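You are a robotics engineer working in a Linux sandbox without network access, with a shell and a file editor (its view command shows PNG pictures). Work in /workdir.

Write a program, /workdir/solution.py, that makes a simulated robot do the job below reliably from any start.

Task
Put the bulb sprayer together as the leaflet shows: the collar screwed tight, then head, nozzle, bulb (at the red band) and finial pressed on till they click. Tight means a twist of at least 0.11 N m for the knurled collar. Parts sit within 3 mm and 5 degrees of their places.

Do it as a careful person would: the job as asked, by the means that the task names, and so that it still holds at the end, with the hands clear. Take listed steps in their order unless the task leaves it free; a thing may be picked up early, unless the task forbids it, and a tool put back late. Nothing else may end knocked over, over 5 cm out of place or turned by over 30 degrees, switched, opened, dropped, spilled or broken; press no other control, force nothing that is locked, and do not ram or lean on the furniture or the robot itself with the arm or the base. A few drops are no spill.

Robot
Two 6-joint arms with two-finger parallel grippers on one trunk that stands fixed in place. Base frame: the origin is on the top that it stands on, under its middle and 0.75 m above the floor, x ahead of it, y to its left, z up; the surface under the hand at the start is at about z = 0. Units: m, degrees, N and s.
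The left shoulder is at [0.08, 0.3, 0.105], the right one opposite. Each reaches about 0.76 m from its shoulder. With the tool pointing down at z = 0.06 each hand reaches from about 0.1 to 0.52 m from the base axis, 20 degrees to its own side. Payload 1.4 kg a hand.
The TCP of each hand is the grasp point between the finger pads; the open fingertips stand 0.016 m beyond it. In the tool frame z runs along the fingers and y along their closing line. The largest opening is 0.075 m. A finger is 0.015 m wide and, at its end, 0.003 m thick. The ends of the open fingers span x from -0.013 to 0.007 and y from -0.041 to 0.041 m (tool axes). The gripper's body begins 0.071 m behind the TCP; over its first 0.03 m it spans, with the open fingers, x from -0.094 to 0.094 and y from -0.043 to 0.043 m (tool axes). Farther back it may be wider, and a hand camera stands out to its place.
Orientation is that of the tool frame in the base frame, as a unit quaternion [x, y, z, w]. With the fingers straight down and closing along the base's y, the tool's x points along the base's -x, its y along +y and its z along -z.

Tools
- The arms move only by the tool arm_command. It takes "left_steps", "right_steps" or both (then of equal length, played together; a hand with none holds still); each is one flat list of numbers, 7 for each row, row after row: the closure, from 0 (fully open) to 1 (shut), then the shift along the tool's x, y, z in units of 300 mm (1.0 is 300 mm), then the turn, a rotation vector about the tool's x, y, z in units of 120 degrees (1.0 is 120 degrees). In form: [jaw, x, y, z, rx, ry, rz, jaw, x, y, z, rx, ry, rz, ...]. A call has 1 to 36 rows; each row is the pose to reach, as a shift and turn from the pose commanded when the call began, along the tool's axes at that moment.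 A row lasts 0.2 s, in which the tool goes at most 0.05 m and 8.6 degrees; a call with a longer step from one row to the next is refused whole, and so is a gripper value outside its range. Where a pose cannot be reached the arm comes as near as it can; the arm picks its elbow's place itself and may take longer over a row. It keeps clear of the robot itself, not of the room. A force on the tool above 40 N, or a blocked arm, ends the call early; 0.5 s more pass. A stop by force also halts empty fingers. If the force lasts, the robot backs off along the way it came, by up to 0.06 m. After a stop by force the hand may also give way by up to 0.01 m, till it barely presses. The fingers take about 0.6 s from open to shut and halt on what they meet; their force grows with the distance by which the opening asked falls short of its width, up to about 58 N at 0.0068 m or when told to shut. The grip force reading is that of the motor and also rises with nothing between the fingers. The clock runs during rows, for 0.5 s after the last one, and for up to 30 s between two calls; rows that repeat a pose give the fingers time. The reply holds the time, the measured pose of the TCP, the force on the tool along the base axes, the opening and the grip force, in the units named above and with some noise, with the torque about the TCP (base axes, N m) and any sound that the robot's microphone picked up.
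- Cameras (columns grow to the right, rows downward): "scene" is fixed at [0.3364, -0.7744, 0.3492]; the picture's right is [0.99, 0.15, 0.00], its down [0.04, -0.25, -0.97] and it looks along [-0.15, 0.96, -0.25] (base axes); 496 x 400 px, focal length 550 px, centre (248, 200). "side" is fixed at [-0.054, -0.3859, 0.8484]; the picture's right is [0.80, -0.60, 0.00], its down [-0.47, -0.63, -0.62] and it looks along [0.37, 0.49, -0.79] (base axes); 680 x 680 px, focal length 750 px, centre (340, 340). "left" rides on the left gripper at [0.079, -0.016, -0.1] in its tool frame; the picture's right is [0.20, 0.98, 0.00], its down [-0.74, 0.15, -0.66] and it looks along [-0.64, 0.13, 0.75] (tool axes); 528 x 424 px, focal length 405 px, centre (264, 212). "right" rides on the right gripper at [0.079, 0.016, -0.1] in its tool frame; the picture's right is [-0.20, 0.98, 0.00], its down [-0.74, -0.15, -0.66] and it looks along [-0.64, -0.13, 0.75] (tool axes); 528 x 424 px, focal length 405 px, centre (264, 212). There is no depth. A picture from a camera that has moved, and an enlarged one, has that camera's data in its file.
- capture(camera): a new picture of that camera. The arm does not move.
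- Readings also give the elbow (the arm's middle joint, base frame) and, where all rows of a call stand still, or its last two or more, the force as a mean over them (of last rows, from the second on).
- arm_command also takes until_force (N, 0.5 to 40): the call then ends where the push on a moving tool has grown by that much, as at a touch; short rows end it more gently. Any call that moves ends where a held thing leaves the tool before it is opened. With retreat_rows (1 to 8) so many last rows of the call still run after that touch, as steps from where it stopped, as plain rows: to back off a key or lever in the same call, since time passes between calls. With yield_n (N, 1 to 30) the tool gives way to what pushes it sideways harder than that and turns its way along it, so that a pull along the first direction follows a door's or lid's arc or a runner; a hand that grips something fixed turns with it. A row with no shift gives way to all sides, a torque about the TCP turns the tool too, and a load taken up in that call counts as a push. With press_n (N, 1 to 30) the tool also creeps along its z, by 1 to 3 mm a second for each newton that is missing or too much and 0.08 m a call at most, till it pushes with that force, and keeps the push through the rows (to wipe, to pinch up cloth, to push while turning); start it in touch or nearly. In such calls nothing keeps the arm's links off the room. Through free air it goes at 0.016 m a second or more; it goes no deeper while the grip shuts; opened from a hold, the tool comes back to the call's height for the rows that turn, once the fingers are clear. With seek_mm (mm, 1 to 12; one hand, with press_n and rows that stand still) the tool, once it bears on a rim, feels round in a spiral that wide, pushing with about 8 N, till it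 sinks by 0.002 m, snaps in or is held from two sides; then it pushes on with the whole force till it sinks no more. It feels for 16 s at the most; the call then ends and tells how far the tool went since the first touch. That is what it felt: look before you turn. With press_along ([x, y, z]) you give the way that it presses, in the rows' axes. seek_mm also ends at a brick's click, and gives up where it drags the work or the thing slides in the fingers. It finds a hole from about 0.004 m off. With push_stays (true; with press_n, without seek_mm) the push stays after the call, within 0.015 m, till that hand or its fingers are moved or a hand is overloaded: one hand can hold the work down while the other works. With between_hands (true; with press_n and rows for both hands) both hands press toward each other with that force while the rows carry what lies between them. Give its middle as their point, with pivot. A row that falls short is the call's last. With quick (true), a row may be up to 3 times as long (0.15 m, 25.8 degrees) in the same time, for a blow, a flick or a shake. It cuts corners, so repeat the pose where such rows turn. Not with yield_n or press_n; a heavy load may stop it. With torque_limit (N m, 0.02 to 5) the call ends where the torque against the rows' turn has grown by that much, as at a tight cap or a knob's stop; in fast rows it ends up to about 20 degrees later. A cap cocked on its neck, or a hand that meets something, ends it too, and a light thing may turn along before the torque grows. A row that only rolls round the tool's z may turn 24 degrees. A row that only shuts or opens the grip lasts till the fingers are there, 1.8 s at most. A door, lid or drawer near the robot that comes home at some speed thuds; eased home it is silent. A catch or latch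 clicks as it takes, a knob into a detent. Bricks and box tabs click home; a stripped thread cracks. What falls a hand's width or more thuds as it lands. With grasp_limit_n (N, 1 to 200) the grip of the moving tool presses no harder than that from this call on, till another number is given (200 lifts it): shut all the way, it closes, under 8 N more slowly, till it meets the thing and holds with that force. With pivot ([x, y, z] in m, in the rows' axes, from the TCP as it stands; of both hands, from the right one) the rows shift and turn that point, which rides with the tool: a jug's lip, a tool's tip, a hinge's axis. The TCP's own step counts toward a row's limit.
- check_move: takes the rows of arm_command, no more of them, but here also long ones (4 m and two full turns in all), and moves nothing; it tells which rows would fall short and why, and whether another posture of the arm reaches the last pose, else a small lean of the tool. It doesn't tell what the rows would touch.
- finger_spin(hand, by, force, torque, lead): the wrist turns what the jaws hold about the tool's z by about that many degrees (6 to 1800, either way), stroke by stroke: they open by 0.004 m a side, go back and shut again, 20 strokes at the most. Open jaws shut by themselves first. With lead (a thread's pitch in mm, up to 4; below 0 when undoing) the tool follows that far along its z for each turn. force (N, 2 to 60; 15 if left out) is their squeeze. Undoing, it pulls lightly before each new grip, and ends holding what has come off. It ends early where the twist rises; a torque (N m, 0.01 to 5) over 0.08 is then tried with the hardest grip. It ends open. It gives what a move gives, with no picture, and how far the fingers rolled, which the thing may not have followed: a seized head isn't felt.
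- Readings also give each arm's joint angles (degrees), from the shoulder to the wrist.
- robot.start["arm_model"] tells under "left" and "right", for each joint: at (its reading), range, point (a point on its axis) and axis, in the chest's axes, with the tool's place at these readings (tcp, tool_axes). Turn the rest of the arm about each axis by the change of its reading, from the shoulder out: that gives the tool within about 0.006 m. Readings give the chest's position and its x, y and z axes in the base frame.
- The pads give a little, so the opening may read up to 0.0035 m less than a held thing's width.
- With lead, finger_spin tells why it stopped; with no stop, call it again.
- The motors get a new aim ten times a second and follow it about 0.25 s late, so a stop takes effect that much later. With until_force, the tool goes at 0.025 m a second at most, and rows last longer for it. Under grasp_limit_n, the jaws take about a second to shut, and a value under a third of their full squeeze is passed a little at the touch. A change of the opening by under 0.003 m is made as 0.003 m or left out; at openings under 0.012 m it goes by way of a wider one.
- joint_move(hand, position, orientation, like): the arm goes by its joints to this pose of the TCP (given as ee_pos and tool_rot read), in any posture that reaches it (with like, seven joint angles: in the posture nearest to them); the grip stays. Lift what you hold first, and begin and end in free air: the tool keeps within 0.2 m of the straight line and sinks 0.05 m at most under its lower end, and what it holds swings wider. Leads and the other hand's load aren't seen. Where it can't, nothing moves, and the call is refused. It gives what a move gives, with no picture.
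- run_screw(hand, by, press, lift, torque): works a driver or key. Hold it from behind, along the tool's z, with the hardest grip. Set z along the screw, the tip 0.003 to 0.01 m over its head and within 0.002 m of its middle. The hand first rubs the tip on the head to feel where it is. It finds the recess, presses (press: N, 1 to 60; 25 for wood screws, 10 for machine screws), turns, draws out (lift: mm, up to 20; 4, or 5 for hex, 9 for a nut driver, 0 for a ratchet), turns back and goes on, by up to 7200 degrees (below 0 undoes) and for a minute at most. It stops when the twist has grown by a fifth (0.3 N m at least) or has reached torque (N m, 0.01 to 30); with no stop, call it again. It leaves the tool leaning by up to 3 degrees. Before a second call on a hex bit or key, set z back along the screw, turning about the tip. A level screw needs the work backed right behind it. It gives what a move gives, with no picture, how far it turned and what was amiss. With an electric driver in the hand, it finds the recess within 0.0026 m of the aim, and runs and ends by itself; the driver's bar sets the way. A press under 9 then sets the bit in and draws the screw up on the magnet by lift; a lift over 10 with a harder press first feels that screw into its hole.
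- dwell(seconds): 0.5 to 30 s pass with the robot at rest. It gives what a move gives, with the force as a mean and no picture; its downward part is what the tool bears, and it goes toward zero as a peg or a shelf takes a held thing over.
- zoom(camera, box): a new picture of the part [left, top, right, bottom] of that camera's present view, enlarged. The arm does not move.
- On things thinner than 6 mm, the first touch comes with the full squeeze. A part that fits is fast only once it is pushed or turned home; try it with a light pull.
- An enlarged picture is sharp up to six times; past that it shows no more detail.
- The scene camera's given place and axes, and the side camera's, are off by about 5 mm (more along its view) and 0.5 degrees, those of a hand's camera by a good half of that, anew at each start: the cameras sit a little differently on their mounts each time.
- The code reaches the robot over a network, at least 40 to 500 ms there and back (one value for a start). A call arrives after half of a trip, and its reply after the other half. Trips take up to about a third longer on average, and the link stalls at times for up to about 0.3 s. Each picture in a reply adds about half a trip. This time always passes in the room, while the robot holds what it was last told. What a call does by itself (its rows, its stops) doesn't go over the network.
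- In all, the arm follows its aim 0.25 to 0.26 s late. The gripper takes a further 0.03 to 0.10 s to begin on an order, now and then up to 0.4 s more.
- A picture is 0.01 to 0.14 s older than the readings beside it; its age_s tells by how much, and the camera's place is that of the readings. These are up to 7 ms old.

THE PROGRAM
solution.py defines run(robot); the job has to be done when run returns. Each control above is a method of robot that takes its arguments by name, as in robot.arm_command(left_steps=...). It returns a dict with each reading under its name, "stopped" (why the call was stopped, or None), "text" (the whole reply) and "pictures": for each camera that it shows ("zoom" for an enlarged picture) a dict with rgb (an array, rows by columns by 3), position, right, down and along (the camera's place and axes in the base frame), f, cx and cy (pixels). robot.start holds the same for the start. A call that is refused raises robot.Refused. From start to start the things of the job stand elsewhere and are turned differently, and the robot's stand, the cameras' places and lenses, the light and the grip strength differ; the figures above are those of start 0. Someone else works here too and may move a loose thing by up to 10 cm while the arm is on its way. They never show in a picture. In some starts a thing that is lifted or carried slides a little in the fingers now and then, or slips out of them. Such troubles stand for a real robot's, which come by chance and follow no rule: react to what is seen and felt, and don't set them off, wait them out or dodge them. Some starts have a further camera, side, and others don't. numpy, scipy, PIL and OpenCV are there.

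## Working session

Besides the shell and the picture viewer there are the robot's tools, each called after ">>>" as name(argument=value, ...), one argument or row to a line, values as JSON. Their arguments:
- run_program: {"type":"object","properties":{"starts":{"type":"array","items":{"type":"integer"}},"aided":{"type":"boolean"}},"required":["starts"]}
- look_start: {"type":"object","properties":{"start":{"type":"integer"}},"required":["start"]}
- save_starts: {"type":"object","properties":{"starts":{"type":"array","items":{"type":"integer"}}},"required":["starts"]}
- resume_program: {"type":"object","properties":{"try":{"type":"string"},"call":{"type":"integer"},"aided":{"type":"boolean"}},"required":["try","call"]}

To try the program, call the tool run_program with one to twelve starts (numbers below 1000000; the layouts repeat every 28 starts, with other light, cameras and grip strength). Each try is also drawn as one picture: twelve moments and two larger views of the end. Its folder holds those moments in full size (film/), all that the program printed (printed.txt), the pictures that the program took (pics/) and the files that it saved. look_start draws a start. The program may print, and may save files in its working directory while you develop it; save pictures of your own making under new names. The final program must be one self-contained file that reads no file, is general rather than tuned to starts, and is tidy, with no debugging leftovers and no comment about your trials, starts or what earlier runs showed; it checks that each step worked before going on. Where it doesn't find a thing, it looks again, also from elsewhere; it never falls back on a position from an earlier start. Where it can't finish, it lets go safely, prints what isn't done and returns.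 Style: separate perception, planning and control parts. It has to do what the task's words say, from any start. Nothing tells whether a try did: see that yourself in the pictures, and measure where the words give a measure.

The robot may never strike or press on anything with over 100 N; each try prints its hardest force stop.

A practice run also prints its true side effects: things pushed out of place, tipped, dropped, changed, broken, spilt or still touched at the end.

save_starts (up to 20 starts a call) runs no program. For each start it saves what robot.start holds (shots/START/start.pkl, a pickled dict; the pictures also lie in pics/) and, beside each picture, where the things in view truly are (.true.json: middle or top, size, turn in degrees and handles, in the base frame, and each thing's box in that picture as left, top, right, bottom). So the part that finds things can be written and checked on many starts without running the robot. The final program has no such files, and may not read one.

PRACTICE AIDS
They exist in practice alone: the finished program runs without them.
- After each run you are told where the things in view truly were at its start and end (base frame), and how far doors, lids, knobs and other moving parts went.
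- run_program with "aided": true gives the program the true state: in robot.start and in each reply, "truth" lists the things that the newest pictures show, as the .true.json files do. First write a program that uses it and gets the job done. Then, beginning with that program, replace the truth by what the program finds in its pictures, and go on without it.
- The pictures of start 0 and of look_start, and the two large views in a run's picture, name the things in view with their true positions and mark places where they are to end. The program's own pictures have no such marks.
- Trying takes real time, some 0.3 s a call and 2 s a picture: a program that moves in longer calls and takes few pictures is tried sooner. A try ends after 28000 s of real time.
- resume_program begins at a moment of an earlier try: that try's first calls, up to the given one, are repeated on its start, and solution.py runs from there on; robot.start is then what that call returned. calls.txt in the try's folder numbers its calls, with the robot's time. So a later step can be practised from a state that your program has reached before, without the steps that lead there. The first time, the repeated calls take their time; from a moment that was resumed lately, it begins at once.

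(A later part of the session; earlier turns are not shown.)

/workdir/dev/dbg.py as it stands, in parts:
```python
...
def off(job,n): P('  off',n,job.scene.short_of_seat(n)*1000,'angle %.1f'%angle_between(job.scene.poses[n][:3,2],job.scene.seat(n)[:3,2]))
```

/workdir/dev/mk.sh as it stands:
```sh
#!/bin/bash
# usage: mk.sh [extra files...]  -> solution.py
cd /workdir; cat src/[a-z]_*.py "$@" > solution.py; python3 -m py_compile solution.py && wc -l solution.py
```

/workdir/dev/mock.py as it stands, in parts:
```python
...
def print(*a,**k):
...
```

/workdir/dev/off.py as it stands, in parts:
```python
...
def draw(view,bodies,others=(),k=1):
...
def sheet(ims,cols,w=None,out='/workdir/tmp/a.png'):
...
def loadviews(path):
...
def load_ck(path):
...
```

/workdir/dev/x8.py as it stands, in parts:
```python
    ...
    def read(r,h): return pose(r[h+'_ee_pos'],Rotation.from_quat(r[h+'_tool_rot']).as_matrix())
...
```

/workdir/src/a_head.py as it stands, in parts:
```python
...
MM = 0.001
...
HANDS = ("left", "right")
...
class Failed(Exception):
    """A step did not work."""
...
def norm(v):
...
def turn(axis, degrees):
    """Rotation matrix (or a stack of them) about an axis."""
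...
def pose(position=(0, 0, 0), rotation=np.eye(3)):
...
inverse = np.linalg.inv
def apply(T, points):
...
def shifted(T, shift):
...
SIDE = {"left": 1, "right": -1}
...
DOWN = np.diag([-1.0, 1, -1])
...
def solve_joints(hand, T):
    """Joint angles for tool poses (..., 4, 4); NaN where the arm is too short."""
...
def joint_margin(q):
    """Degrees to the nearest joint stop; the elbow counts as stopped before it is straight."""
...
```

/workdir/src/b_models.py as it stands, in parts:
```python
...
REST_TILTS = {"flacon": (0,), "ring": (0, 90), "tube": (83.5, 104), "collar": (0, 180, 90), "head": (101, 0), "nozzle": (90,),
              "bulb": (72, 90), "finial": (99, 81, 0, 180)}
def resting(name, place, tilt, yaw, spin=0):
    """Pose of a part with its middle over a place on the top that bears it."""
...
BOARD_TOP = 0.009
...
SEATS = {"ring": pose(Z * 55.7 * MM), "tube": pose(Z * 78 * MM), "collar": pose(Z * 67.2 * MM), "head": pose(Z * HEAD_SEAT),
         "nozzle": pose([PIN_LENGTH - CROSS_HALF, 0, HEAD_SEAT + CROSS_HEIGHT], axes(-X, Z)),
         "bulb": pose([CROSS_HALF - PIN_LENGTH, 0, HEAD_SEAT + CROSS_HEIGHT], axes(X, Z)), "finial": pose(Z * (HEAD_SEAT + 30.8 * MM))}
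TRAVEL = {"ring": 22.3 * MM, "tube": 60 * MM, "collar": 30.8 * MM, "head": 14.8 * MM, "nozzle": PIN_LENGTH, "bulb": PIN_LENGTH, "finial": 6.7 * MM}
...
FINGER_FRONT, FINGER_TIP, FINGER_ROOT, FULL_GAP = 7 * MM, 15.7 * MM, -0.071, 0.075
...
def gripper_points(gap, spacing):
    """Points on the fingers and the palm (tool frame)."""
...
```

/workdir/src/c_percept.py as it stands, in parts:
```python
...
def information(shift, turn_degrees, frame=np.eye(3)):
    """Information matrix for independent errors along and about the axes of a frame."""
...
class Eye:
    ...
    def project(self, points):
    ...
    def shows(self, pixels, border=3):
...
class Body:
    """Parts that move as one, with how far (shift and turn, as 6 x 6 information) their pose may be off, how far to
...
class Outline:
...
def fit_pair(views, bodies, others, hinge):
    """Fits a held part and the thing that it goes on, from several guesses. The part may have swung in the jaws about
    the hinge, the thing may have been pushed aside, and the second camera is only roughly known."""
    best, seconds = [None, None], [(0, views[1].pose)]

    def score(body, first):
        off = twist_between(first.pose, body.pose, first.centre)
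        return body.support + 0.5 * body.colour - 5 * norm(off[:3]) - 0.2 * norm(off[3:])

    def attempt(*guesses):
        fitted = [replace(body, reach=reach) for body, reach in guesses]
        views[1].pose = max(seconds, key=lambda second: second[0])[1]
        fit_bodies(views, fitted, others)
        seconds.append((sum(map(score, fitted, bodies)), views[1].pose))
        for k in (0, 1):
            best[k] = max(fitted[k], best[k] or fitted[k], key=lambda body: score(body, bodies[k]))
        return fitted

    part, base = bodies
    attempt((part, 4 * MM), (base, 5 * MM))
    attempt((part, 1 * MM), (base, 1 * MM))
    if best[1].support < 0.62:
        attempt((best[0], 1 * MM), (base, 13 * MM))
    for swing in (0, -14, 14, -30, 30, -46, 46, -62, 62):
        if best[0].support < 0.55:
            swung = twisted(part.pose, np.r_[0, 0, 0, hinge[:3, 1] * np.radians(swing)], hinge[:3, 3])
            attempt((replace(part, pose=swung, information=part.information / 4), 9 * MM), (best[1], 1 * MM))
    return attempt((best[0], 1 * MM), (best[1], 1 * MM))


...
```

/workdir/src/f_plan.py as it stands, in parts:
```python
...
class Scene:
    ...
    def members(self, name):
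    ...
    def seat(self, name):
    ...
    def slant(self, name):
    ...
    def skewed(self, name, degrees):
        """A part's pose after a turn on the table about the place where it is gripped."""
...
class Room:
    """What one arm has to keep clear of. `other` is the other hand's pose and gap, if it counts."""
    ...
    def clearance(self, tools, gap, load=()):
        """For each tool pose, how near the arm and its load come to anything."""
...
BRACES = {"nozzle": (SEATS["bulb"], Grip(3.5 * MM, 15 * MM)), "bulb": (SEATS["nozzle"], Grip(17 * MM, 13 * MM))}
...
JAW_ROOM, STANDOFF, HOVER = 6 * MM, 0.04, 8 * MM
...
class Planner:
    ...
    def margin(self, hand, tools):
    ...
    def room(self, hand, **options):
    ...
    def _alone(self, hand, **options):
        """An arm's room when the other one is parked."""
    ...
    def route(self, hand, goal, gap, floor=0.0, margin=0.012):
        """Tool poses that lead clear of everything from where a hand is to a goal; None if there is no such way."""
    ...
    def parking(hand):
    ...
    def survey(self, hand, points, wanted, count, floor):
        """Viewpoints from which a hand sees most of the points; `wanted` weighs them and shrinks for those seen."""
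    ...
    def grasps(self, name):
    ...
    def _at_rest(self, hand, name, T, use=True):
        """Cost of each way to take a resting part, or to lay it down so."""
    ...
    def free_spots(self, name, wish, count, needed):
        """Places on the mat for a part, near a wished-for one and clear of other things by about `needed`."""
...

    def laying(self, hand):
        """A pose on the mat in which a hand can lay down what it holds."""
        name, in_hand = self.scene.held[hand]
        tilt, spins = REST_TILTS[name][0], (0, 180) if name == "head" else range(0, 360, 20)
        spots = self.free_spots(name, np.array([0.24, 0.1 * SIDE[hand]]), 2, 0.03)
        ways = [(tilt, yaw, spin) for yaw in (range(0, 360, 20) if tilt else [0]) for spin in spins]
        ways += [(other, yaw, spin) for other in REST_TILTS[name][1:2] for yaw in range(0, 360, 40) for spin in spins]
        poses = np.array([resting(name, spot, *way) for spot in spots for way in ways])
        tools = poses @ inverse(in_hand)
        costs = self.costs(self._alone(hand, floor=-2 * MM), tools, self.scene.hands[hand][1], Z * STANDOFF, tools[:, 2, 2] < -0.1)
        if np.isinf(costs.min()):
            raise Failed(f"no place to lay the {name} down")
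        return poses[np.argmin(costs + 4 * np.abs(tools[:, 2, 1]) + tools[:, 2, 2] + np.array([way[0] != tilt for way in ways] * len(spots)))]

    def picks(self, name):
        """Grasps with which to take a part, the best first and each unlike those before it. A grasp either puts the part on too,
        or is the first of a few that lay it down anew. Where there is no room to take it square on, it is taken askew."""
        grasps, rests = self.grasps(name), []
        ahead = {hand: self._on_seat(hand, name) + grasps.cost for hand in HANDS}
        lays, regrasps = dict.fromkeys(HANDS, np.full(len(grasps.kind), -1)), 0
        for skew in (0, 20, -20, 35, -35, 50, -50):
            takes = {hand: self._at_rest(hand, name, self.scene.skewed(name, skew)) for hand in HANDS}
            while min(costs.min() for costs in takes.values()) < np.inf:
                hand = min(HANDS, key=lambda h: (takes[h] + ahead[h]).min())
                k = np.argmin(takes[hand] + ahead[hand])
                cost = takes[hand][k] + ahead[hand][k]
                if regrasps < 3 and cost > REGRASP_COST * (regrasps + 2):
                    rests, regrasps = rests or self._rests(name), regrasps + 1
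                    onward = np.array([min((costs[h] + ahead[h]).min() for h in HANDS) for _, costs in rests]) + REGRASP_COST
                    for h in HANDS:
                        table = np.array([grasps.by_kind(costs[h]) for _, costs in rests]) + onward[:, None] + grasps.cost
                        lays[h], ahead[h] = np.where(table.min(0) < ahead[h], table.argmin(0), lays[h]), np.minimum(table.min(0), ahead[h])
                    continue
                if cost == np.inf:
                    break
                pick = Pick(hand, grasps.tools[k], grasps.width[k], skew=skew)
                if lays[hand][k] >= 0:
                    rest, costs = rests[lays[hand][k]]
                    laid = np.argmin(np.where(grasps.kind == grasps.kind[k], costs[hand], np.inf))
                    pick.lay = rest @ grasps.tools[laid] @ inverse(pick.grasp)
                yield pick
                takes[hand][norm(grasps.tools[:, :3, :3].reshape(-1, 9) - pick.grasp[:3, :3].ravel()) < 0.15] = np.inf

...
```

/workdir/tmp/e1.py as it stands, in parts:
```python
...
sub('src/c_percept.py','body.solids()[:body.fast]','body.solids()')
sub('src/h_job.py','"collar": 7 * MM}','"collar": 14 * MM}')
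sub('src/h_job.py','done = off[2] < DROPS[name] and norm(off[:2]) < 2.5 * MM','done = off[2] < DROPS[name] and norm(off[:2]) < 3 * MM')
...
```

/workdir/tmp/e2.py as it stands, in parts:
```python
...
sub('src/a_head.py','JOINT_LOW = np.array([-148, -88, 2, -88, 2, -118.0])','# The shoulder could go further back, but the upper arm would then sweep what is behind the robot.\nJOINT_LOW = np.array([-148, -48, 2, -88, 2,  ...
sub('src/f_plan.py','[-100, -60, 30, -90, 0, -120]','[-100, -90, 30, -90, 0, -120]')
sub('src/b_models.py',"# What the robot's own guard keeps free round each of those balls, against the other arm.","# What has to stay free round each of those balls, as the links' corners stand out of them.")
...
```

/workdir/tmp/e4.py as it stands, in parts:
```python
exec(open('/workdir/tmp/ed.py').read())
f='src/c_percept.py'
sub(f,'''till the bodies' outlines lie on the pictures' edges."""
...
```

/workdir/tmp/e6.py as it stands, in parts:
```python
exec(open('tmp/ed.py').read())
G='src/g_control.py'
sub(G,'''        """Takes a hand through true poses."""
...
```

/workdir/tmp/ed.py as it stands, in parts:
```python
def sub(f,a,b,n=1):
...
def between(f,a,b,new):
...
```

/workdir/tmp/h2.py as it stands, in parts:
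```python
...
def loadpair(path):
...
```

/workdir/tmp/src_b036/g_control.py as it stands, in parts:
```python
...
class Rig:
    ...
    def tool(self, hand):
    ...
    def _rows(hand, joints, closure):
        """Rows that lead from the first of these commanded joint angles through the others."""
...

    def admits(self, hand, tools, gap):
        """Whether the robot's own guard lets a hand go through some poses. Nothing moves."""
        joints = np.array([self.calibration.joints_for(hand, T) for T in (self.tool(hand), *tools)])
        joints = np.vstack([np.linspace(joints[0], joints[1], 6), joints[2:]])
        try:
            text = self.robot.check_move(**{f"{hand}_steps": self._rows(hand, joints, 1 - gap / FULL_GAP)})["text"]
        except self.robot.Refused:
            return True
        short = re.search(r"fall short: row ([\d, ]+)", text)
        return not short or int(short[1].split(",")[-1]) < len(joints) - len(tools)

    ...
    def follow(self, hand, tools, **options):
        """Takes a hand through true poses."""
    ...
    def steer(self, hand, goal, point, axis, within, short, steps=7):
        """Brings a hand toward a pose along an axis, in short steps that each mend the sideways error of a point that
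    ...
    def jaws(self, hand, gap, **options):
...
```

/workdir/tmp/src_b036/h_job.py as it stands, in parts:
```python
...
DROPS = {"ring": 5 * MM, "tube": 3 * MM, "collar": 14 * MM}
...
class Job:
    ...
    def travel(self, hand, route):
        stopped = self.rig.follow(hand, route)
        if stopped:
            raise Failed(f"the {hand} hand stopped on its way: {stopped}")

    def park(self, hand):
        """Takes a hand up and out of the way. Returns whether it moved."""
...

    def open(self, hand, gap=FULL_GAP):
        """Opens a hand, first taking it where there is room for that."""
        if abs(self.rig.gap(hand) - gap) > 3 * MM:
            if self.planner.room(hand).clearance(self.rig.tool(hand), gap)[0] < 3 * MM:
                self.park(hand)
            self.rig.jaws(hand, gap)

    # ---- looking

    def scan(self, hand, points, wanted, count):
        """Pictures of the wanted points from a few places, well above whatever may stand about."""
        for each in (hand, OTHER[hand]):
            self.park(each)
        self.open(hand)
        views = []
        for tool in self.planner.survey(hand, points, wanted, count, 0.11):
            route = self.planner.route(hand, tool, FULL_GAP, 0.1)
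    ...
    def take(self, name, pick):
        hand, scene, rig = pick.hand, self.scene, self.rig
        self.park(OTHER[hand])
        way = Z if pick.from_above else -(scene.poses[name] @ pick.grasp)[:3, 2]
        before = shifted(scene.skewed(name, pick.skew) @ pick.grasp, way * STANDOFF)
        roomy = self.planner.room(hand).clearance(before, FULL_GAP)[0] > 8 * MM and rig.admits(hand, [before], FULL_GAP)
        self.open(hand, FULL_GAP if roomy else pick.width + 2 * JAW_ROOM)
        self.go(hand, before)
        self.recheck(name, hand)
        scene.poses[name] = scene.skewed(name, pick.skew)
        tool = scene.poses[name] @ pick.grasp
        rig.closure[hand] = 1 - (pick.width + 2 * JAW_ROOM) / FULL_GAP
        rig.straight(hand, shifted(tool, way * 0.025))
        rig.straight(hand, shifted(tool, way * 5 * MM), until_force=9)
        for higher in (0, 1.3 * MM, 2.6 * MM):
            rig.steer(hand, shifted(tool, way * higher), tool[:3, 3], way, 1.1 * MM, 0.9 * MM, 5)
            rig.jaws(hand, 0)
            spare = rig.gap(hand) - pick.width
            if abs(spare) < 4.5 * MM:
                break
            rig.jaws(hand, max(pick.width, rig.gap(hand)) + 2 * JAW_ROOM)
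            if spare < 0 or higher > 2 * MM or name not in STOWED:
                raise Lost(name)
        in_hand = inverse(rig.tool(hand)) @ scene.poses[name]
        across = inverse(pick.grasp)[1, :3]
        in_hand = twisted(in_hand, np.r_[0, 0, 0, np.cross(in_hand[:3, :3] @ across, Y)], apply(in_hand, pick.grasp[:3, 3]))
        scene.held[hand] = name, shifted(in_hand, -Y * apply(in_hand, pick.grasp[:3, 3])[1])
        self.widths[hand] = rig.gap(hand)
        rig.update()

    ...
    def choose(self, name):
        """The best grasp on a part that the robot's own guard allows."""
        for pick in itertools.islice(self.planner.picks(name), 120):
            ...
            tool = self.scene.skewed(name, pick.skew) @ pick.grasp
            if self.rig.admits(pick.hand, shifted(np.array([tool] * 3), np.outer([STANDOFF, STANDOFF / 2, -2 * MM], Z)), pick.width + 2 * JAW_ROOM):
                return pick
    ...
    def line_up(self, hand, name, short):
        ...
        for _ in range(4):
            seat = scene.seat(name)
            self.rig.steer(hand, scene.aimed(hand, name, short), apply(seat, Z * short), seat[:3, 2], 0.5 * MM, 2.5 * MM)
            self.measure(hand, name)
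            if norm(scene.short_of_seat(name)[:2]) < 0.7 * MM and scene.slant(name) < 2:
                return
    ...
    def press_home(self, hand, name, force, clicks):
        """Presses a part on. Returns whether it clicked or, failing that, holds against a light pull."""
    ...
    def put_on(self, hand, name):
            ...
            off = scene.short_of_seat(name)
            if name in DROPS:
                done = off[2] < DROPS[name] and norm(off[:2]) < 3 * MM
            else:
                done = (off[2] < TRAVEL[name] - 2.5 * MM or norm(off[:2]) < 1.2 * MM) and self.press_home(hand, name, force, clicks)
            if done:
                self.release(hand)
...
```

View /workdir/tmp/a.png

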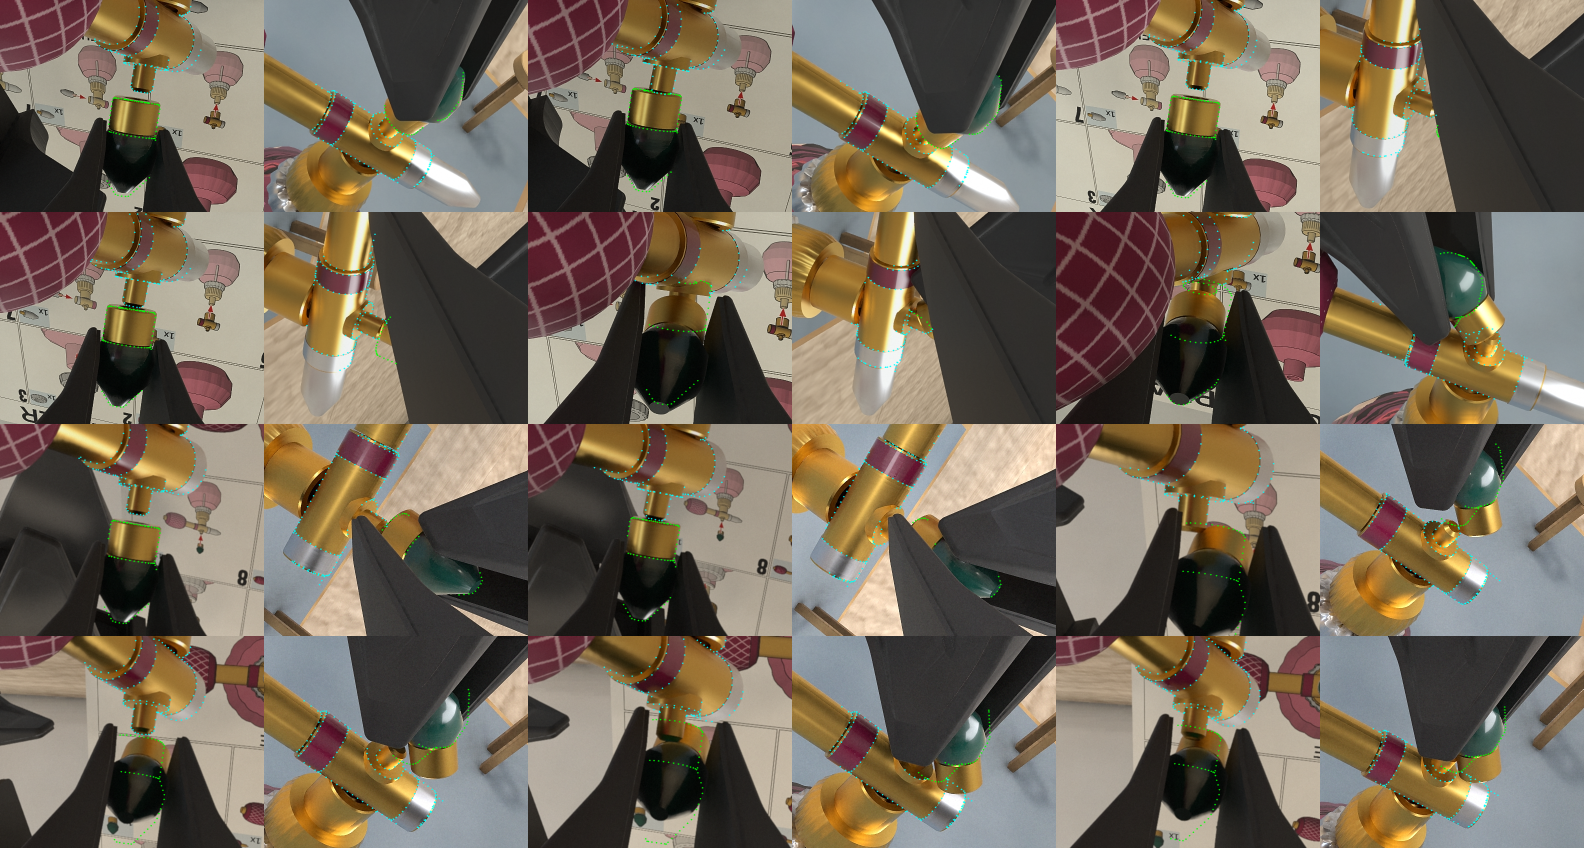

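```bash
cd /workdir; cat > tmp/e5.py <<'EOF'
exec(open('/workdir/tmp/ed.py').read())
f='src/c_percept.py'
sub(f,"if best[0].support < 0.55:","if best[0].support < 0.62:")
sub(f,"- 5 * norm(off[:3]) - 0.2 * norm(off[3:])","- 5 * norm(off[:3]) - 0.1 * norm(off[3:])")
sub(f,"""            attempt((replace(part, pose=swung, information=part.information / 4), 9 * MM), (best[1], 1 * MM))
""","""            found, _ = attempt((replace(part, pose=swung, information=part.information / 4), 9 * MM), (best[1], 1 * MM))
            attempt((found, 2 * MM), (best[1], 1 * MM))
""")
f='src/h_job.py'
sub(f,'''        stopped = self.rig.follow(hand, route)
        if stopped:
''','''        """Follows a route. A hand that is stopped on it goes back a little."""
        stopped = self.rig.follow(hand, route)
        if stopped:
            reached = np.argmin(norm((route - self.rig.tool(hand)).reshape(-1, 16)))
            if reached:
                self.rig.follow(hand, route[:reached][::-1][:4])
''')
sub(f,'''    # ---- looking
''','''    def admits(self, hand, tools, gap):
        """Opens a hand and tells whether the robot's own guard would let it go through some poses like that."""
        self.open(hand, gap)
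        return self.rig.admits(hand, tools)

    # ---- looking
''')
sub(f,'''        roomy = self.planner.room(hand).clearance(before, FULL_GAP)[0] > 8 * MM and rig.admits(hand, [before], FULL_GAP)
        self.open(hand, FULL_GAP if roomy else pick.width + 2 * JAW_ROOM)
''','''        if self.planner.room(hand).clearance(before, FULL_GAP)[0] < 8 * MM or not self.admits(hand, [before, shifted(before, -way * 0.01)], FULL_GAP):
            self.open(hand, pick.width + 2 * JAW_ROOM)
''')
sub(f,"if self.rig.admits(pick.hand,","if self.admits(pick.hand,")
sub(f,'''            seat = scene.seat(name)
            self.rig.steer(''','''            seat = scene.seat(name)
            if scene.slant(name) > 14:
                raise Failed(f"the {name} has swung in the jaws")
            self.rig.steer(''')
sub(f,'''            if name in DROPS:
                done = off[2] < DROPS[name] and norm(off[:2]) < 3 * MM
            else:
                done = (off[2] < TRAVEL[name] - 2.5 * MM or norm(off[:2]) < 1.2 * MM) and self.press_home(hand, name, force, clicks)
''','''            entered = off[2] < TRAVEL[name] - 2.5 * MM
            if name in DROPS:
                done = off[2] < DROPS[name] and norm(off[:2]) < 3 * MM
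            else:
                in_line = norm(off[:2]) < (2 * MM if entered else 1.2 * MM)
                done = in_line and self.press_home(hand, name, force if entered or name in BRACES else 8, clicks)
''')
f='src/g_control.py'
sub(f,'def admits(self, hand, tools, gap):\n        """Whether the robot\'s own guard lets a hand go through some poses. Nothing moves."""','def admits(self, hand, tools):\n        """Whether the robot\'s own guard lets a hand, as wide open as it is, go through some poses. Nothing moves."""')
sub(f,'self._rows(hand, joints, 1 - gap / FULL_GAP)','self._rows(hand, joints, self.closure[hand])')
f='src/f_plan.py'
between(f,'    def laying(self, hand):','    def picks(','''    def laying(self, hand):
        """A pose in which a hand can let go of what it holds: on the mat, or as little above it as the fingers allow."""
        (name, in_hand), gap = self.scene.held[hand], self.scene.hands[hand][1]
        tilt, spins = REST_TILTS[name][0], (0, 180) if name == "head" else range(0, 360, 20)
        spots = self.free_spots(name, np.array([0.24, 0.1 * SIDE[hand]]), 2, 0.03)
        ways = [(tilt, yaw, spin) for yaw in (range(0, 360, 20) if tilt else [0]) for spin in spins]
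        ways += [(other, yaw, spin) for other in REST_TILTS[name][1:] for yaw in range(0, 360, 40) for spin in spins]
        poses = np.array([resting(name, spot, *way) for spot in spots for way in ways])
        tools = poses @ inverse(in_hand)
        lowest = (tools[:, 2, :3] @ gripper_points(round(gap + 2 * JAW_ROOM, 3), 0.04).T).min(1) + tools[:, 2, 3]
        lifts = np.maximum(BOARD_TOP + 0.3 * MM - lowest, 0)
        costs = self.costs(self._alone(hand), shifted(tools, np.outer(lifts, Z)), gap, Z * STANDOFF, (tools[:, 2, 2] < -0.1) & (lifts < 0.015))
        if np.isinf(costs.min()):
            raise Failed(f"no place to lay the {name} down")
        unusual = np.array([way[0] != tilt for way in ways] * len(spots))
        best = np.argmin(costs + 4 * np.abs(tools[:, 2, 1]) + tools[:, 2, 2] + unusual + lifts / (3 * MM))
        return shifted(poses[best], Z * lifts[best])

''')
EOF
python3 tmp/e5.py; for r in runs/031_* runs/037_*; do sed -n '/checkpoint fithead/,/checkpoint fitbulb/p' $r/log.txt | grep -E "lined|entered|snap|push [0-9]|MISHAP" | sed -E 's/^ +push ([0-9.]+).*/p/; s/.*heard: snap.*/SNAP/; s/ off / /; s/ +/ /g; s/lined.*/L/; s/entered/E/' | tr '\n' ';' | cut -c1-400; echo; done
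(timeout 170 python3 tmp/q5.py tmp/a.png 037_start78:457,463,470 037_start82:441,447,458 > tmp/o1 & timeout 170 python3 - > tmp/o2 <<'EOF'
exec(open('dev/off.py').read())
for f in sorted(glob.glob('runs/037_start78/ck_mishap48[0]*')+glob.glob('runs/037_start82/ck_mishap531*')):
    sc,pl=load_ck(f); T=pl.laying('left'); print(f,T[:3,3],T[2,2],(T@inverse(sc.held['left'][1]))[2,:3], sc.held['left'][1][:3,3])
EOF
wait); cat tmp/o1 tmp/o2
```

```text
 L; E nozzle [ 0. -0.2 7. ] angle 1.9;p;p;p;SNAP;p; L; E bulb [-0.1 0.3 2.5] angle 0.3;p;p;p;p;p;SNAP;p;

 L; E nozzle [ 0.5 -0.3 9.2] angle 0.5;p;p;p;p;SNAP;p; L; E bulb [-0.1 0.7 5.8] angle 0.2;p;p;p;p;p;p;SNAP;p;


 L; E nozzle [ 0.1 -0. 6.6] angle 2.3;p;p;p;SNAP;p; L; E bulb [-0.6 0.9 6.2] angle 1.4;p;p;p;SNAP;p;

 L; E nozzle [0.6 0.1 8.8] angle 0.2;p;p;p;p;SNAP;p; L; E bulb [-0.2 0.1 1.4] angle 0.9;p;p;p;SNAP;p;


 L; E nozzle [ 1.1 -0.1 10.7] angle 0.3;p;p;p;p;p;SNAP;p; L; E bulb [-0.5 -0.1 1.2] angle 0.2;p;p;p;p;p;SNAP;p;

 L; E nozzle [ 0. -0. 7.] angle 1.3;p;p;p;p;SNAP;p; L; E bulb [0.4 0.3 6.3] angle 2.4;p;p;p;p;p;SNAP;p;

 L; E nozzle [ 0.8 -0.1 9. ] angle 0.4;p;p;p;p;SNAP;p; L; E bulb [-0.2 0.1 1.3] angle 0.4;p;p;p;p;p;SNAP;p;

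 L; E nozzle [ 0. -0.4 10.5] angle 0.2;p;p;p;p;p;SNAP;p; L; E bulb [0.3 0.3 6.5] angle 1.3;p;p;p;p;p;p;SNAP;p;

 L; E nozzle [1.1 0. 9. ] angle 0.5;p;p;p;p;SNAP;p; L; E bulb [-0. 1.1 6.3] angle 1.4;p;p;p;p;SNAP;p;

 L; E nozzle [ 0.7 0.3 10.1] angle 0.5;p;p;p;p;p;SNAP;p; L; E bulb [-0.4 0.2 1.3] angle 1.0;p;p;p;p;p;SNAP;p;

 L; E nozzle [1.4 0.2 8.8] angle 0.3; L; E nozzle [ 1.6 0.1 11. ] angle 0.3; L; E nozzle [ 0.3 -0.1 9.5] angle 0.3;p;p;p;p;p;p;SNAP;p;MISHAP #304 the flacon is not where it was | recheck:1960 < grip_collar:2166 < face_front:2215 < fit:2150; L; E bulb [-0.2 -0.1 1.3] angle 0.5;p;p;p;p;p;p;SNAP;p;

 L; E nozzle [-0.3 0.2 8.7] angle 0.4;p;p;p;p;SNAP;p; L; E bulb [-0.6 0.6 7. ] angle 0.6;p;p;p;p;p;p;SNAP;p;

 L; E nozzle [-0.1 -0. 7. ] angle 2.4;p;p;p;p;SNAP;p; L; E bulb [-1.7 1.4 3.9] angle 0.8;p;p;p;p;p;SNAP;p;

 L; E nozzle [-2.2 0.7 7.7] angle 2.1; L; E nozzle [0.7 0.1 8.5] angle 0.1;p;p;p;p;SNAP;p; L; E bulb [-0.4 1.8 6.9] angle 2.7; L; E bulb [0.3 1.3 6.6] angle 2.0; L; E bulb [0.5 0. 6.2] angle 0.9;p;p;p;p;p;p;SNAP;p;

78 457 finial off [ 8.4 -2.5 -2.6] slant 8.6 s0.51 c0.40 s0.82
78 463 finial off [10.  -2.7 -0.9] slant 10.5 s0.50 c0.45 s0.79
78 470 finial off [11.2 -3.4  4.8] slant 35.5 s0.65 c0.39 s0.28
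82 441 finial off [ 2.8 -6.3  6. ] slant 7.8 s0.49 c0.47 s0.72
82 447 finial off [0.7 0.2 8.8] slant 0.3 s0.40 c0.35 s0.76
82 458 finial off [ 1.   1.5 -2. ] slant 4.7 s0.46 c0.41 s0.76
runs/037_start78/ck_mishap480.pkl [0.2242 0.1137 0.0213] -0.15643446504023087 [ 0.1136 -0.0164 -0.9934] [ 0.0069 -0.0019  0.0053]
runs/037_start82/ck_mishap531.pkl [0.2358 0.1054 0.009 ] 1.0000000000000002 [-0.5757 -0.0259 -0.8173] [0.0035 0.0026 0.0211]
```

View /workdir/tmp/a.png

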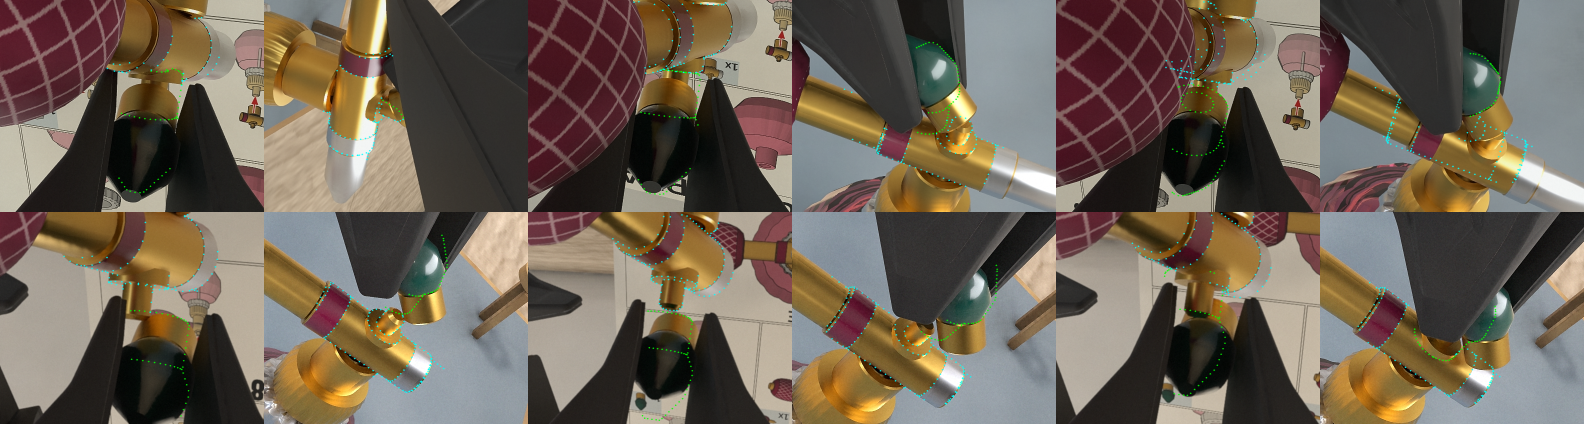

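```bash
cd /workdir; cat > tmp/e6.py <<'EOF'
exec(open('/workdir/tmp/ed.py').read())
f='src/c_percept.py'
sub(f,"if best[0].support < 0.62:","if best[0].support < 0.58:")
sub(f,"- 0.1 * norm(off[3:])","- 0.15 * norm(off[3:])")
sub(f,", -46, 46, -62, 62):",", -48, 48):")
sub(f,"""            found, _ = attempt((replace(part, pose=swung, information=part.information / 4), 9 * MM), (best[1], 1 * MM))
            attempt((found, 2 * MM), (best[1], 1 * MM))
""","""            attempt((replace(part, pose=swung, information=part.information / 4), 9 * MM), (best[1], 1 * MM))
""")
sub('src/h_job.py',"(2 * MM if entered else 1.2 * MM)","(2.5 * MM if entered else 1.2 * MM)")
EOF
python3 tmp/e6.py; cat > tmp/q6.py <<'EOF'
exec(open('/workdir/tmp/h2.py').read().split("if __name__")[0])
import re
for run in sys.argv[1:]:
    log=open(f'/workdir/runs/{run}/log.txt').read(); out={}
    for f in sorted(glob.glob(f'/workdir/runs/{run}/pair*.pkl'))[::2]:
        V,B,O,H,n=loadpair(f)
        if len(out.get(n,[]))>=2: continue
        p,b=fit_pair(V,B,O,H); S=b.pose@SEATS[n]; off=apply(inverse(S),p.pose[:3,3])*1000
        m=re.search(r'pair'+f[-7:-4]+r' x.*\n +(?:lined|entered) +off \w+ \[([^\]]*)\]',log)
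        d=' d%.1f'%norm((off-np.array(m[1].split(),float))[:2]) if m else ''
        out.setdefault(n,[]).append('%.2f/%.2f%s'%(p.support,b.support,d))
    print(run[-2:],*['%s %s;'%(n[:3],' '.join(v)) for n,v in out.items()],flush=True)
EOF
dev/mk.sh; (timeout 150 python3 tmp/q6.py 037_start58 037_start62 037_start72 037_start73 > tmp/o1 & timeout 150 python3 tmp/q6.py 037_start59 037_start78 037_start79 037_start82 > tmp/o2; wait); cat tmp/o1 tmp/o2; (timeout 200 python3 dev/mock.py 26 & timeout 200 python3 dev/mock.py 3; wait)
```

```text
2305 solution.py
58 rin 0.79/0.76 0.71/0.86 d0.1; tub 0.76/0.78 d0.0; col 0.73/0.63 0.76/0.69 d0.0; hea 0.77/0.75 d0.1; noz 0.95/0.75 0.94/0.71 d0.0; bul 0.65/0.83 0.82/0.87 d0.1; fin 0.80/0.77 0.86/0.77 d0.2;
62 rin 0.77/0.80 0.48/0.88; tub 0.77/0.73 0.67/0.72 d0.1; col 0.63/0.61 0.74/0.91 d0.3; hea 0.76/0.76 0.76/0.77 d0.1; noz 0.94/0.74 d0.1; bul 0.76/0.80 0.77/0.86 d0.0; fin 0.68/0.71 0.63/0.73 d0.7;
72 rin 0.81/0.73 0.78/0.66; tub 0.54/0.75 0.65/0.74 d0.2; col 0.66/0.77 0.69/0.67 d0.1; hea 0.70/0.77 d0.4; noz 0.95/0.75 0.94/0.79 d0.0; bul 0.75/0.84 d0.1; fin 0.75/0.77 0.75/0.76 d0.0;
73 rin 0.66/0.60 0.68/0.82 d0.1; tub 0.67/0.78 0.79/0.58 d0.1; col 0.69/0.64 d0.3; hea 0.55/0.80 0.74/0.85 d0.7; noz 0.93/0.69 d0.0 0.94/0.71 d0.1; bul 0.83/0.83 0.79/0.82 d0.1; fin 0.73/0.76 0.78/0.78;
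59 rin 0.79/0.81 0.78/0.76 d0.1; tub 0.40/0.57 0.89/0.51 d0.0; col 0.64/0.67 d0.1; hea 0.68/0.74 0.72/0.73 d0.2; noz 0.94/0.72 0.93/0.72; bul 0.86/0.77 d0.1;
78 rin 0.75/0.62 0.73/0.79; tub 0.53/0.56 0.81/0.57 d0.1; col 0.65/0.68 d0.0; hea 0.69/0.71 0.71/0.73 d0.1; noz 0.97/0.71 0.94/0.73; bul 0.79/0.85 d0.0; fin 0.63/0.74 0.58/0.72;
79 rin 0.77/0.73 0.77/0.86 d0.1; tub 0.81/0.71 0.85/0.59 d0.2; col 0.66/0.65 d0.1; hea 0.71/0.79 0.74/0.86 d0.1; noz 0.96/0.72 d0.0; bul 0.53/0.80 0.53/0.81 d0.2; fin 0.84/0.74 d0.3;
82 rin 0.78/0.53 0.54/0.86 d0.1; tub 0.71/0.76 0.72/0.79 d2.5; col 0.66/0.47 0.68/0.63 d0.4; hea 0.73/0.76 d0.1; noz 0.94/0.74 0.92/0.75 d0.0; bul 0.82/0.78 d0.1 0.85/0.79; fin 0.66/0.74 0.75/0.76;
26 fla:l -5/4 LAY rin:l 0/0 tub:l -15/14 col:l 0/0 gcl32 gcl32 gcl32 gcl32 gcl32 hea:l 70/31 gcl18 noz:r -90/0 fla:l -5/15 bul:r 90/0 fla:l -5/60 fin:l 55/44 The sprayer is together. | calls 164 rows 1176 37s
3 fla:l -10/10 LAY rin:l 0/0 tub:l -15/14 col:l 0/0 gcl32 gcl32 gcl32 gcl32 gcl32 hea:l 85/15 LAY hea:r -65/36 noz:r -90/0 fla:l 40/40 bul:r 90/0 fla:l -10/75 
   MISHAP no way to take the finial | choose:215 < fetch:220 < fit:338 < persist:434
 
   MISHAP no way to take the finial | choose:215 < fetch:220 < fit:338 < persist:434
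 
   MISHAP no way to take the finial | choose:215 < fetch:220 < fit:338 < persist:434
 
   MISHAP no way to take the finial | choose:215 < fetch:220 < fit:338 < persist:434
 
   MISHAP no way to take the finial | choose:215 < fetch:220 < fit:338 < persist:434
 
   MISHAP no way to take the finial | choose:215 < fetch:220 < fit:338 < persist:434
 Not done: the finial. | calls 157 rows 1155 66s
```

```bash
cd /workdir; grep -n "BOARD_HALF.*=" src/*.py; cat > tmp/q7.py <<'EOF'
exec(open('dev/off.py').read())
sc,pl=load_ck('runs/037_start59/ck_fitbulb.pkl')
for h in HANDS: sc.hands[h]=(pl.parking(h),0.075)
F=sc.poses['finial']; print(F, apply(F,Z*0.0132)); g=pl.grasps('finial')
V=loadviews('runs/037_start59/survey.pkl'); ims=[draw(v,[Body(sc.members('finial'),F,information(1,1))]) for v in V if v.shows(v.project(F[:3,3]),10)]; sheet(ims[:3],3)
for skew in (0,20,-20,35,-35,50,-50):
    T=sc.skewed('finial',skew)@g.tools; level,steep=np.abs(T[:,2,1]),-T[:,2,2]; use=(level<0.3)&(steep>0.4)
    for h in HANDS:
        m=pl.margin(h,T[use]); ok=m>3
        if ok.any():
            t=T[use][ok]; c0=Room(sc,h,skip=['finial']).clearance(t,0.029); c1=pl._alone(h,skip=['finial']).clearance(t,0.029)
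            print(skew,h,use.sum(),ok.sum(),'best clear solo %.1f with other %.1f'%(c0.max()*1000,c1.max()*1000),(c0>0).sum(),(c1>0).sum(),np.isfinite(pl._at_rest(h,'finial',sc.skewed('finial',skew))).sum(),'steep',np.round(np.unique(np.round(steep[use][ok],1)),1))
        else: print(skew,h,use.sum(),'none in reach; best margin',m.max())
EOF
timeout 100 python3 tmp/q7.py
```

```text
src/b_models.py:157:BOARD_HALF, MAT_HALF = np.array([0.115, 0.28]), np.array([0.107, 0.272])
[[-0.9404  0.0534  0.3359  0.1296]
 [ 0.3402  0.147   0.9288  0.2698]
 [ 0.0002  0.9877 -0.1564  0.0105]
 [ 0.      0.      0.      1.    ]] [0.1341 0.2821 0.0084]
0 left 790 457 best clear solo -0.2 with other -0.2 0 0 0 steep [0.4 0.5 0.6 0.7 0.8 0.9 1. ]
0 right 790 110 best clear solo 2.6 with other -8.5 8 0 0 steep [0.4 0.5 0.6 0.7 0.8 0.9]
20 left 790 454 best clear solo 0.0 with other 0.0 1 1 0 steep [0.4 0.5 0.6 0.7 0.8 0.9 1. ]
20 right 790 113 best clear solo 2.6 with other -2.7 8 0 0 steep [0.4 0.5 0.6 0.7 0.8 0.9]
-20 left 790 436 best clear solo 2.8 with other 2.8 10 10 7 steep [0.4 0.5 0.6 0.7 0.8 0.9 1. ]
-20 right 790 100 best clear solo 2.3 with other -19.3 6 0 0 steep [0.4 0.5 0.6 0.7 0.8 0.9]
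35 left 790 441 best clear solo 0.4 with other 0.4 2 2 2 steep [0.4 0.5 0.6 0.7 0.8 0.9 1. ]
35 right 790 110 best clear solo 2.6 with other -2.5 6 0 0 steep [0.4 0.5 0.6 0.7 0.8 0.9]
-35 left 790 424 best clear solo 4.8 with other 4.8 15 15 15 steep [0.4 0.5 0.6 0.7 0.8 0.9 1. ]
-35 right 790 90 best clear solo 1.9 with other -28.3 4 0 0 steep [0.4 0.5 0.6 0.7 0.8 0.9]
50 left 790 425 best clear solo 0.9 with other 0.9 4 4 4 steep [0.4 0.5 0.6 0.7 0.8 0.9 1. ]
50 right 790 95 best clear solo 2.3 with other -2.5 4 0 0 steep [0.4 0.5 0.6 0.7 0.8 0.9]
-50 left 790 412 best clear solo 3.0 with other 3.0 20 20 8 steep [0.4 0.5 0.6 0.7 0.8 0.9 1. ]
-50 right 790 156 best clear solo 1.1 with other -33.3 4 0 0 steep [0.4 0.5 0.6 0.7 0.8 0.9 1. ]
```

View /workdir/tmp/a.png

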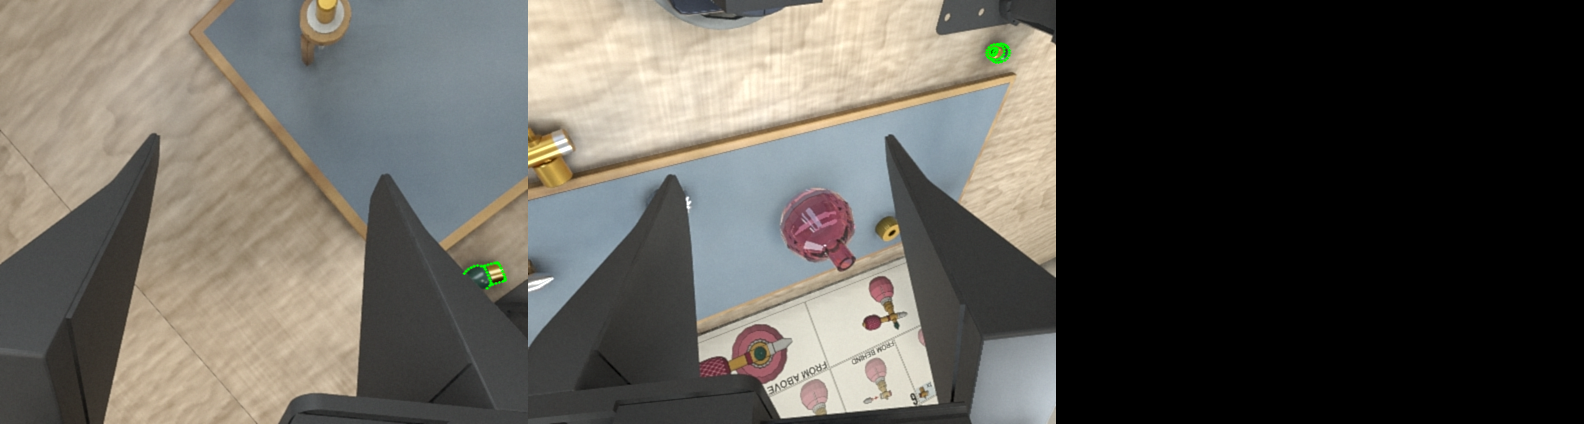

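```bash
cd /workdir; grep -E "^board|locate" runs/037_start59/log.txt | head -8; cat > dev/probe2.py <<'EOF'
import pickle,time
def run(robot):
    rng=np.random.default_rng(int(robot.start['pictures']['left']['f']*1000)%100000); out=[]; t0=time.time()
    job=Job(robot); rig=job.rig; job.scene.board=pose([0.263,0.05,BOARD_TOP])
    for h in HANDS: job.park(h); rig.jaws(h,0.029)
    for hand in HANDS:
        n=40000; par=np.c_[rng.uniform(0.108,0.13,n),rng.uniform(20,120,n),rng.uniform(-60,60,n),rng.uniform(0,35,n)*(1 if hand=='left' else 0.5),rng.integers(0,2,n)*180]
        R=turn(Z,par[:,1])@turn(X,par[:,3])@turn(Y,par[:,2])@turn(Z,par[:,4])@DOWN
        T=pose(np.c_[par[:,0],np.full(n,0.285),np.full(n,0.0085)]-R[:,:,2]*0.0115,R)
        ok=joint_margin(solve_joints(hand,T))>4; T,par=T[ok],par[ok]
        G=gripper_points(0.029,0.04); G=G[G[:,2]<0.01]; low=(T[:,2,:3]@G.T).min(1)+T[:,2,3]; T,par=T[low>0.002],par[low>0.002]
        T,par=T[:1500],par[:1500]; room=job.planner.room(hand); room.ground=lambda p: p[...,2]+0.02
        c=room.clearance(T,0.029); k=np.flatnonzero(c>np.sort(c)[-500])[:110]
        for i in k:
            ok=rig.admits(hand,[shifted(T[i],Z*0.04),T[i]]); out.append((hand,par[i],c[i],ok,T[i]))
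    pickle.dump(out,open('probe.pkl','wb')); print(len(out),sum(o[3] for o in out),time.time()-t0)
EOF
dev/mk.sh dev/probe2.py
```

```text
board [271.4  42.4  -1.5] 0.13822180402416787 16
  locate flacon 0.77 [257.2  72.    9. ] 16
  locate head 0.75 [ 147.6 -119.4   11.7] 16
  locate collar 0.79 [331.  186.9   9. ] 16
  locate finial 0.51 [129.6 269.8  10.5] 16
  locate finial 0.51 [129.6 269.8  10.5] 16
  locate ring 0.78 [195.6 -56.1   9. ] 16
  locate ring 0.00 None 0
2321 solution.py
```

>>> run_program(
  starts=[3,59,31],
)

```text
start 3: the program crashed; ended at 48 s after 127 calls; force stops 0; side effects: none; picture: runs/038_start3/film.png
truly, at the start (base frame, m): cut glass flacon middle [0.248, 0.08, 0.048], turned 142.0 degrees; fluted neck ring middle [0.19, -0.05, 0.014], turned 25.0 degrees; dip tube middle [0.308, 0.27, 0.052], turned -90.0 degrees; knurled collar middle [0.319, 0.196, 0.017], turned 66.0 degrees; spray head middle [0.125, -0.118, 0.008], turned -79.0 degrees; spray nozzle middle [0.218, -0.161, 0.023], turned 166.0 degrees; netted bulb middle [0.328, -0.134, 0.029], turned 92.0 degrees; enamel finial middle [0.119, 0.285, 0.008], turned -169.0 degrees; sprayer leaflet middle [0.509, 0.087, 0.133], turned -92.0 degrees; sprayer kit board middle [0.263, 0.05, 0.036], turned -90.0 degrees
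truly, at the end (base frame, m): cut glass flacon middle [0.248, 0.08, 0.048], turned 142.0 degrees; fluted neck ring middle [0.19, -0.05, 0.014], turned 25.0 degrees; dip tube middle [0.308, 0.27, 0.052], turned -90.0 degrees; knurled collar middle [0.319, 0.196, 0.017], turned 66.0 degrees; spray head middle [0.125, -0.118, 0.008], turned -79.0 degrees; spray nozzle middle [0.218, -0.161, 0.023], turned 166.0 degrees; netted bulb middle [0.328, -0.134, 0.029], turned 92.0 degrees; enamel finial middle [0.119, 0.285, 0.008], turned -169.0 degrees; sprayer leaflet middle [0.509, 0.087, 0.133], turned -92.0 degrees; sprayer kit board middle [0.263, 0.05, 0.036], turned -90.0 degrees
  r = _umath_linalg.det(a, signature=signature)
Traceback (most recent call last):
  File "solution.py", line 2320, in run
    ok=rig.admits(hand,[shifted(T[i],Z*0.04),T[i]]); out.append((hand,par[i],c[i],ok,T[i]))
  File "solution.py", line 1719, in admits
    text = self.robot.check_move(**{f"{hand}_steps": self._rows(hand, joints, self.closure[hand])})["text"]
                                                     ~~~~~~~~~~^^^^^^^^^^^^^^^^^^^^^^^^^^^^^^^^^^
  File "solution.py", line 1711, in _rows
    turns = np.degrees(Rotation.from_matrix(steps[:, :3, :3]).as_rotvec())
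                       ~~~~~~~~~~~~~~~~~~~~^^^^^^^^^^^^^^^^^^
  File "scipy/spatial/transform/_rotation.pyx", line 1159, in scipy.spatial.transform._rotation.Rotation.from_matrix
numpy.linalg.LinAlgError: SVD did not converge

start 59: the program crashed; ended at 21 s after 127 calls; force stops 0; side effects: none; picture: runs/038_start59/film.png
truly, at the start (base frame, m): cut glass flacon middle [0.248, 0.08, 0.048], turned 142.0 degrees; fluted neck ring middle [0.19, -0.05, 0.014], turned 25.0 degrees; dip tube middle [0.308, 0.27, 0.052], turned -90.0 degrees; knurled collar middle [0.319, 0.196, 0.017], turned 66.0 degrees; spray head middle [0.125, -0.118, 0.008], turned -79.0 degrees; spray nozzle middle [0.218, -0.161, 0.023], turned 166.0 degrees; netted bulb middle [0.328, -0.134, 0.029], turned 92.0 degrees; enamel finial middle [0.119, 0.285, 0.008], turned -169.0 degrees; sprayer leaflet middle [0.509, 0.087, 0.133], turned -92.0 degrees; sprayer kit board middle [0.263, 0.05, 0.036], turned -90.0 degrees
truly, at the end (base frame, m): cut glass flacon middle [0.248, 0.08, 0.048], turned 142.0 degrees; fluted neck ring middle [0.19, -0.05, 0.014], turned 25.0 degrees; dip tube middle [0.308, 0.27, 0.052], turned -90.0 degrees; knurled collar middle [0.319, 0.196, 0.017], turned 66.0 degrees; spray head middle [0.125, -0.118, 0.008], turned -79.0 degrees; spray nozzle middle [0.218, -0.161, 0.023], turned 166.0 degrees; netted bulb middle [0.328, -0.134, 0.029], turned 92.0 degrees; enamel finial middle [0.119, 0.285, 0.008], turned -169.0 degrees; sprayer leaflet middle [0.509, 0.087, 0.133], turned -92.0 degrees; sprayer kit board middle [0.263, 0.05, 0.036], turned -90.0 degrees
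  r = _umath_linalg.det(a, signature=signature)
Traceback (most recent call last):
  File "solution.py", line 2320, in run
    ok=rig.admits(hand,[shifted(T[i],Z*0.04),T[i]]); out.append((hand,par[i],c[i],ok,T[i]))
  File "solution.py", line 1719, in admits
    text = self.robot.check_move(**{f"{hand}_steps": self._rows(hand, joints, self.closure[hand])})["text"]
                                                     ~~~~~~~~~~^^^^^^^^^^^^^^^^^^^^^^^^^^^^^^^^^^
  File "solution.py", line 1711, in _rows
    turns = np.degrees(Rotation.from_matrix(steps[:, :3, :3]).as_rotvec())
                       ~~~~~~~~~~~~~~~~~~~~^^^^^^^^^^^^^^^^^^
  File "scipy/spatial/transform/_rotation.pyx", line 1159, in scipy.spatial.transform._rotation.Rotation.from_matrix
numpy.linalg.LinAlgError: SVD did not converge

start 31: the program crashed; ended at 22 s after 127 calls; force stops 0; side effects: none; picture: runs/038_start31/film.png
truly, at the start (base frame, m): cut glass flacon middle [0.248, 0.08, 0.048], turned 142.0 degrees; fluted neck ring middle [0.19, -0.05, 0.014], turned 25.0 degrees; dip tube middle [0.308, 0.27, 0.052], turned -90.0 degrees; knurled collar middle [0.319, 0.196, 0.017], turned 66.0 degrees; spray head middle [0.125, -0.118, 0.008], turned -79.0 degrees; spray nozzle middle [0.218, -0.161, 0.023], turned 166.0 degrees; netted bulb middle [0.328, -0.134, 0.029], turned 92.0 degrees; enamel finial middle [0.119, 0.285, 0.008], turned -169.0 degrees; sprayer leaflet middle [0.509, 0.087, 0.133], turned -92.0 degrees; sprayer kit board middle [0.263, 0.05, 0.036], turned -90.0 degrees
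truly, at the end (base frame, m): cut glass flacon middle [0.248, 0.08, 0.048], turned 142.0 degrees; fluted neck ring middle [0.19, -0.05, 0.014], turned 25.0 degrees; dip tube middle [0.308, 0.27, 0.052], turned -90.0 degrees; knurled collar middle [0.319, 0.196, 0.017], turned 66.0 degrees; spray head middle [0.125, -0.118, 0.008], turned -79.0 degrees; spray nozzle middle [0.218, -0.161, 0.023], turned 166.0 degrees; netted bulb middle [0.328, -0.134, 0.029], turned 92.0 degrees; enamel finial middle [0.119, 0.285, 0.008], turned -169.0 degrees; sprayer leaflet middle [0.509, 0.087, 0.133], turned -92.0 degrees; sprayer kit board middle [0.263, 0.05, 0.036], turned -90.0 degrees
  r = _umath_linalg.det(a, signature=signature)
Traceback (most recent call last):
  File "solution.py", line 2320, in run
    ok=rig.admits(hand,[shifted(T[i],Z*0.04),T[i]]); out.append((hand,par[i],c[i],ok,T[i]))
  File "solution.py", line 1719, in admits
    text = self.robot.check_move(**{f"{hand}_steps": self._rows(hand, joints, self.closure[hand])})["text"]
                                                     ~~~~~~~~~~^^^^^^^^^^^^^^^^^^^^^^^^^^^^^^^^^^
  File "solution.py", line 1711, in _rows
    turns = np.degrees(Rotation.from_matrix(steps[:, :3, :3]).as_rotvec())
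                       ~~~~~~~~~~~~~~~~~~~~^^^^^^^^^^^^^^^^^^
  File "scipy/spatial/transform/_rotation.pyx", line 1159, in scipy.spatial.transform._rotation.Rotation.from_matrix
numpy.linalg.LinAlgError: SVD did not converge
```

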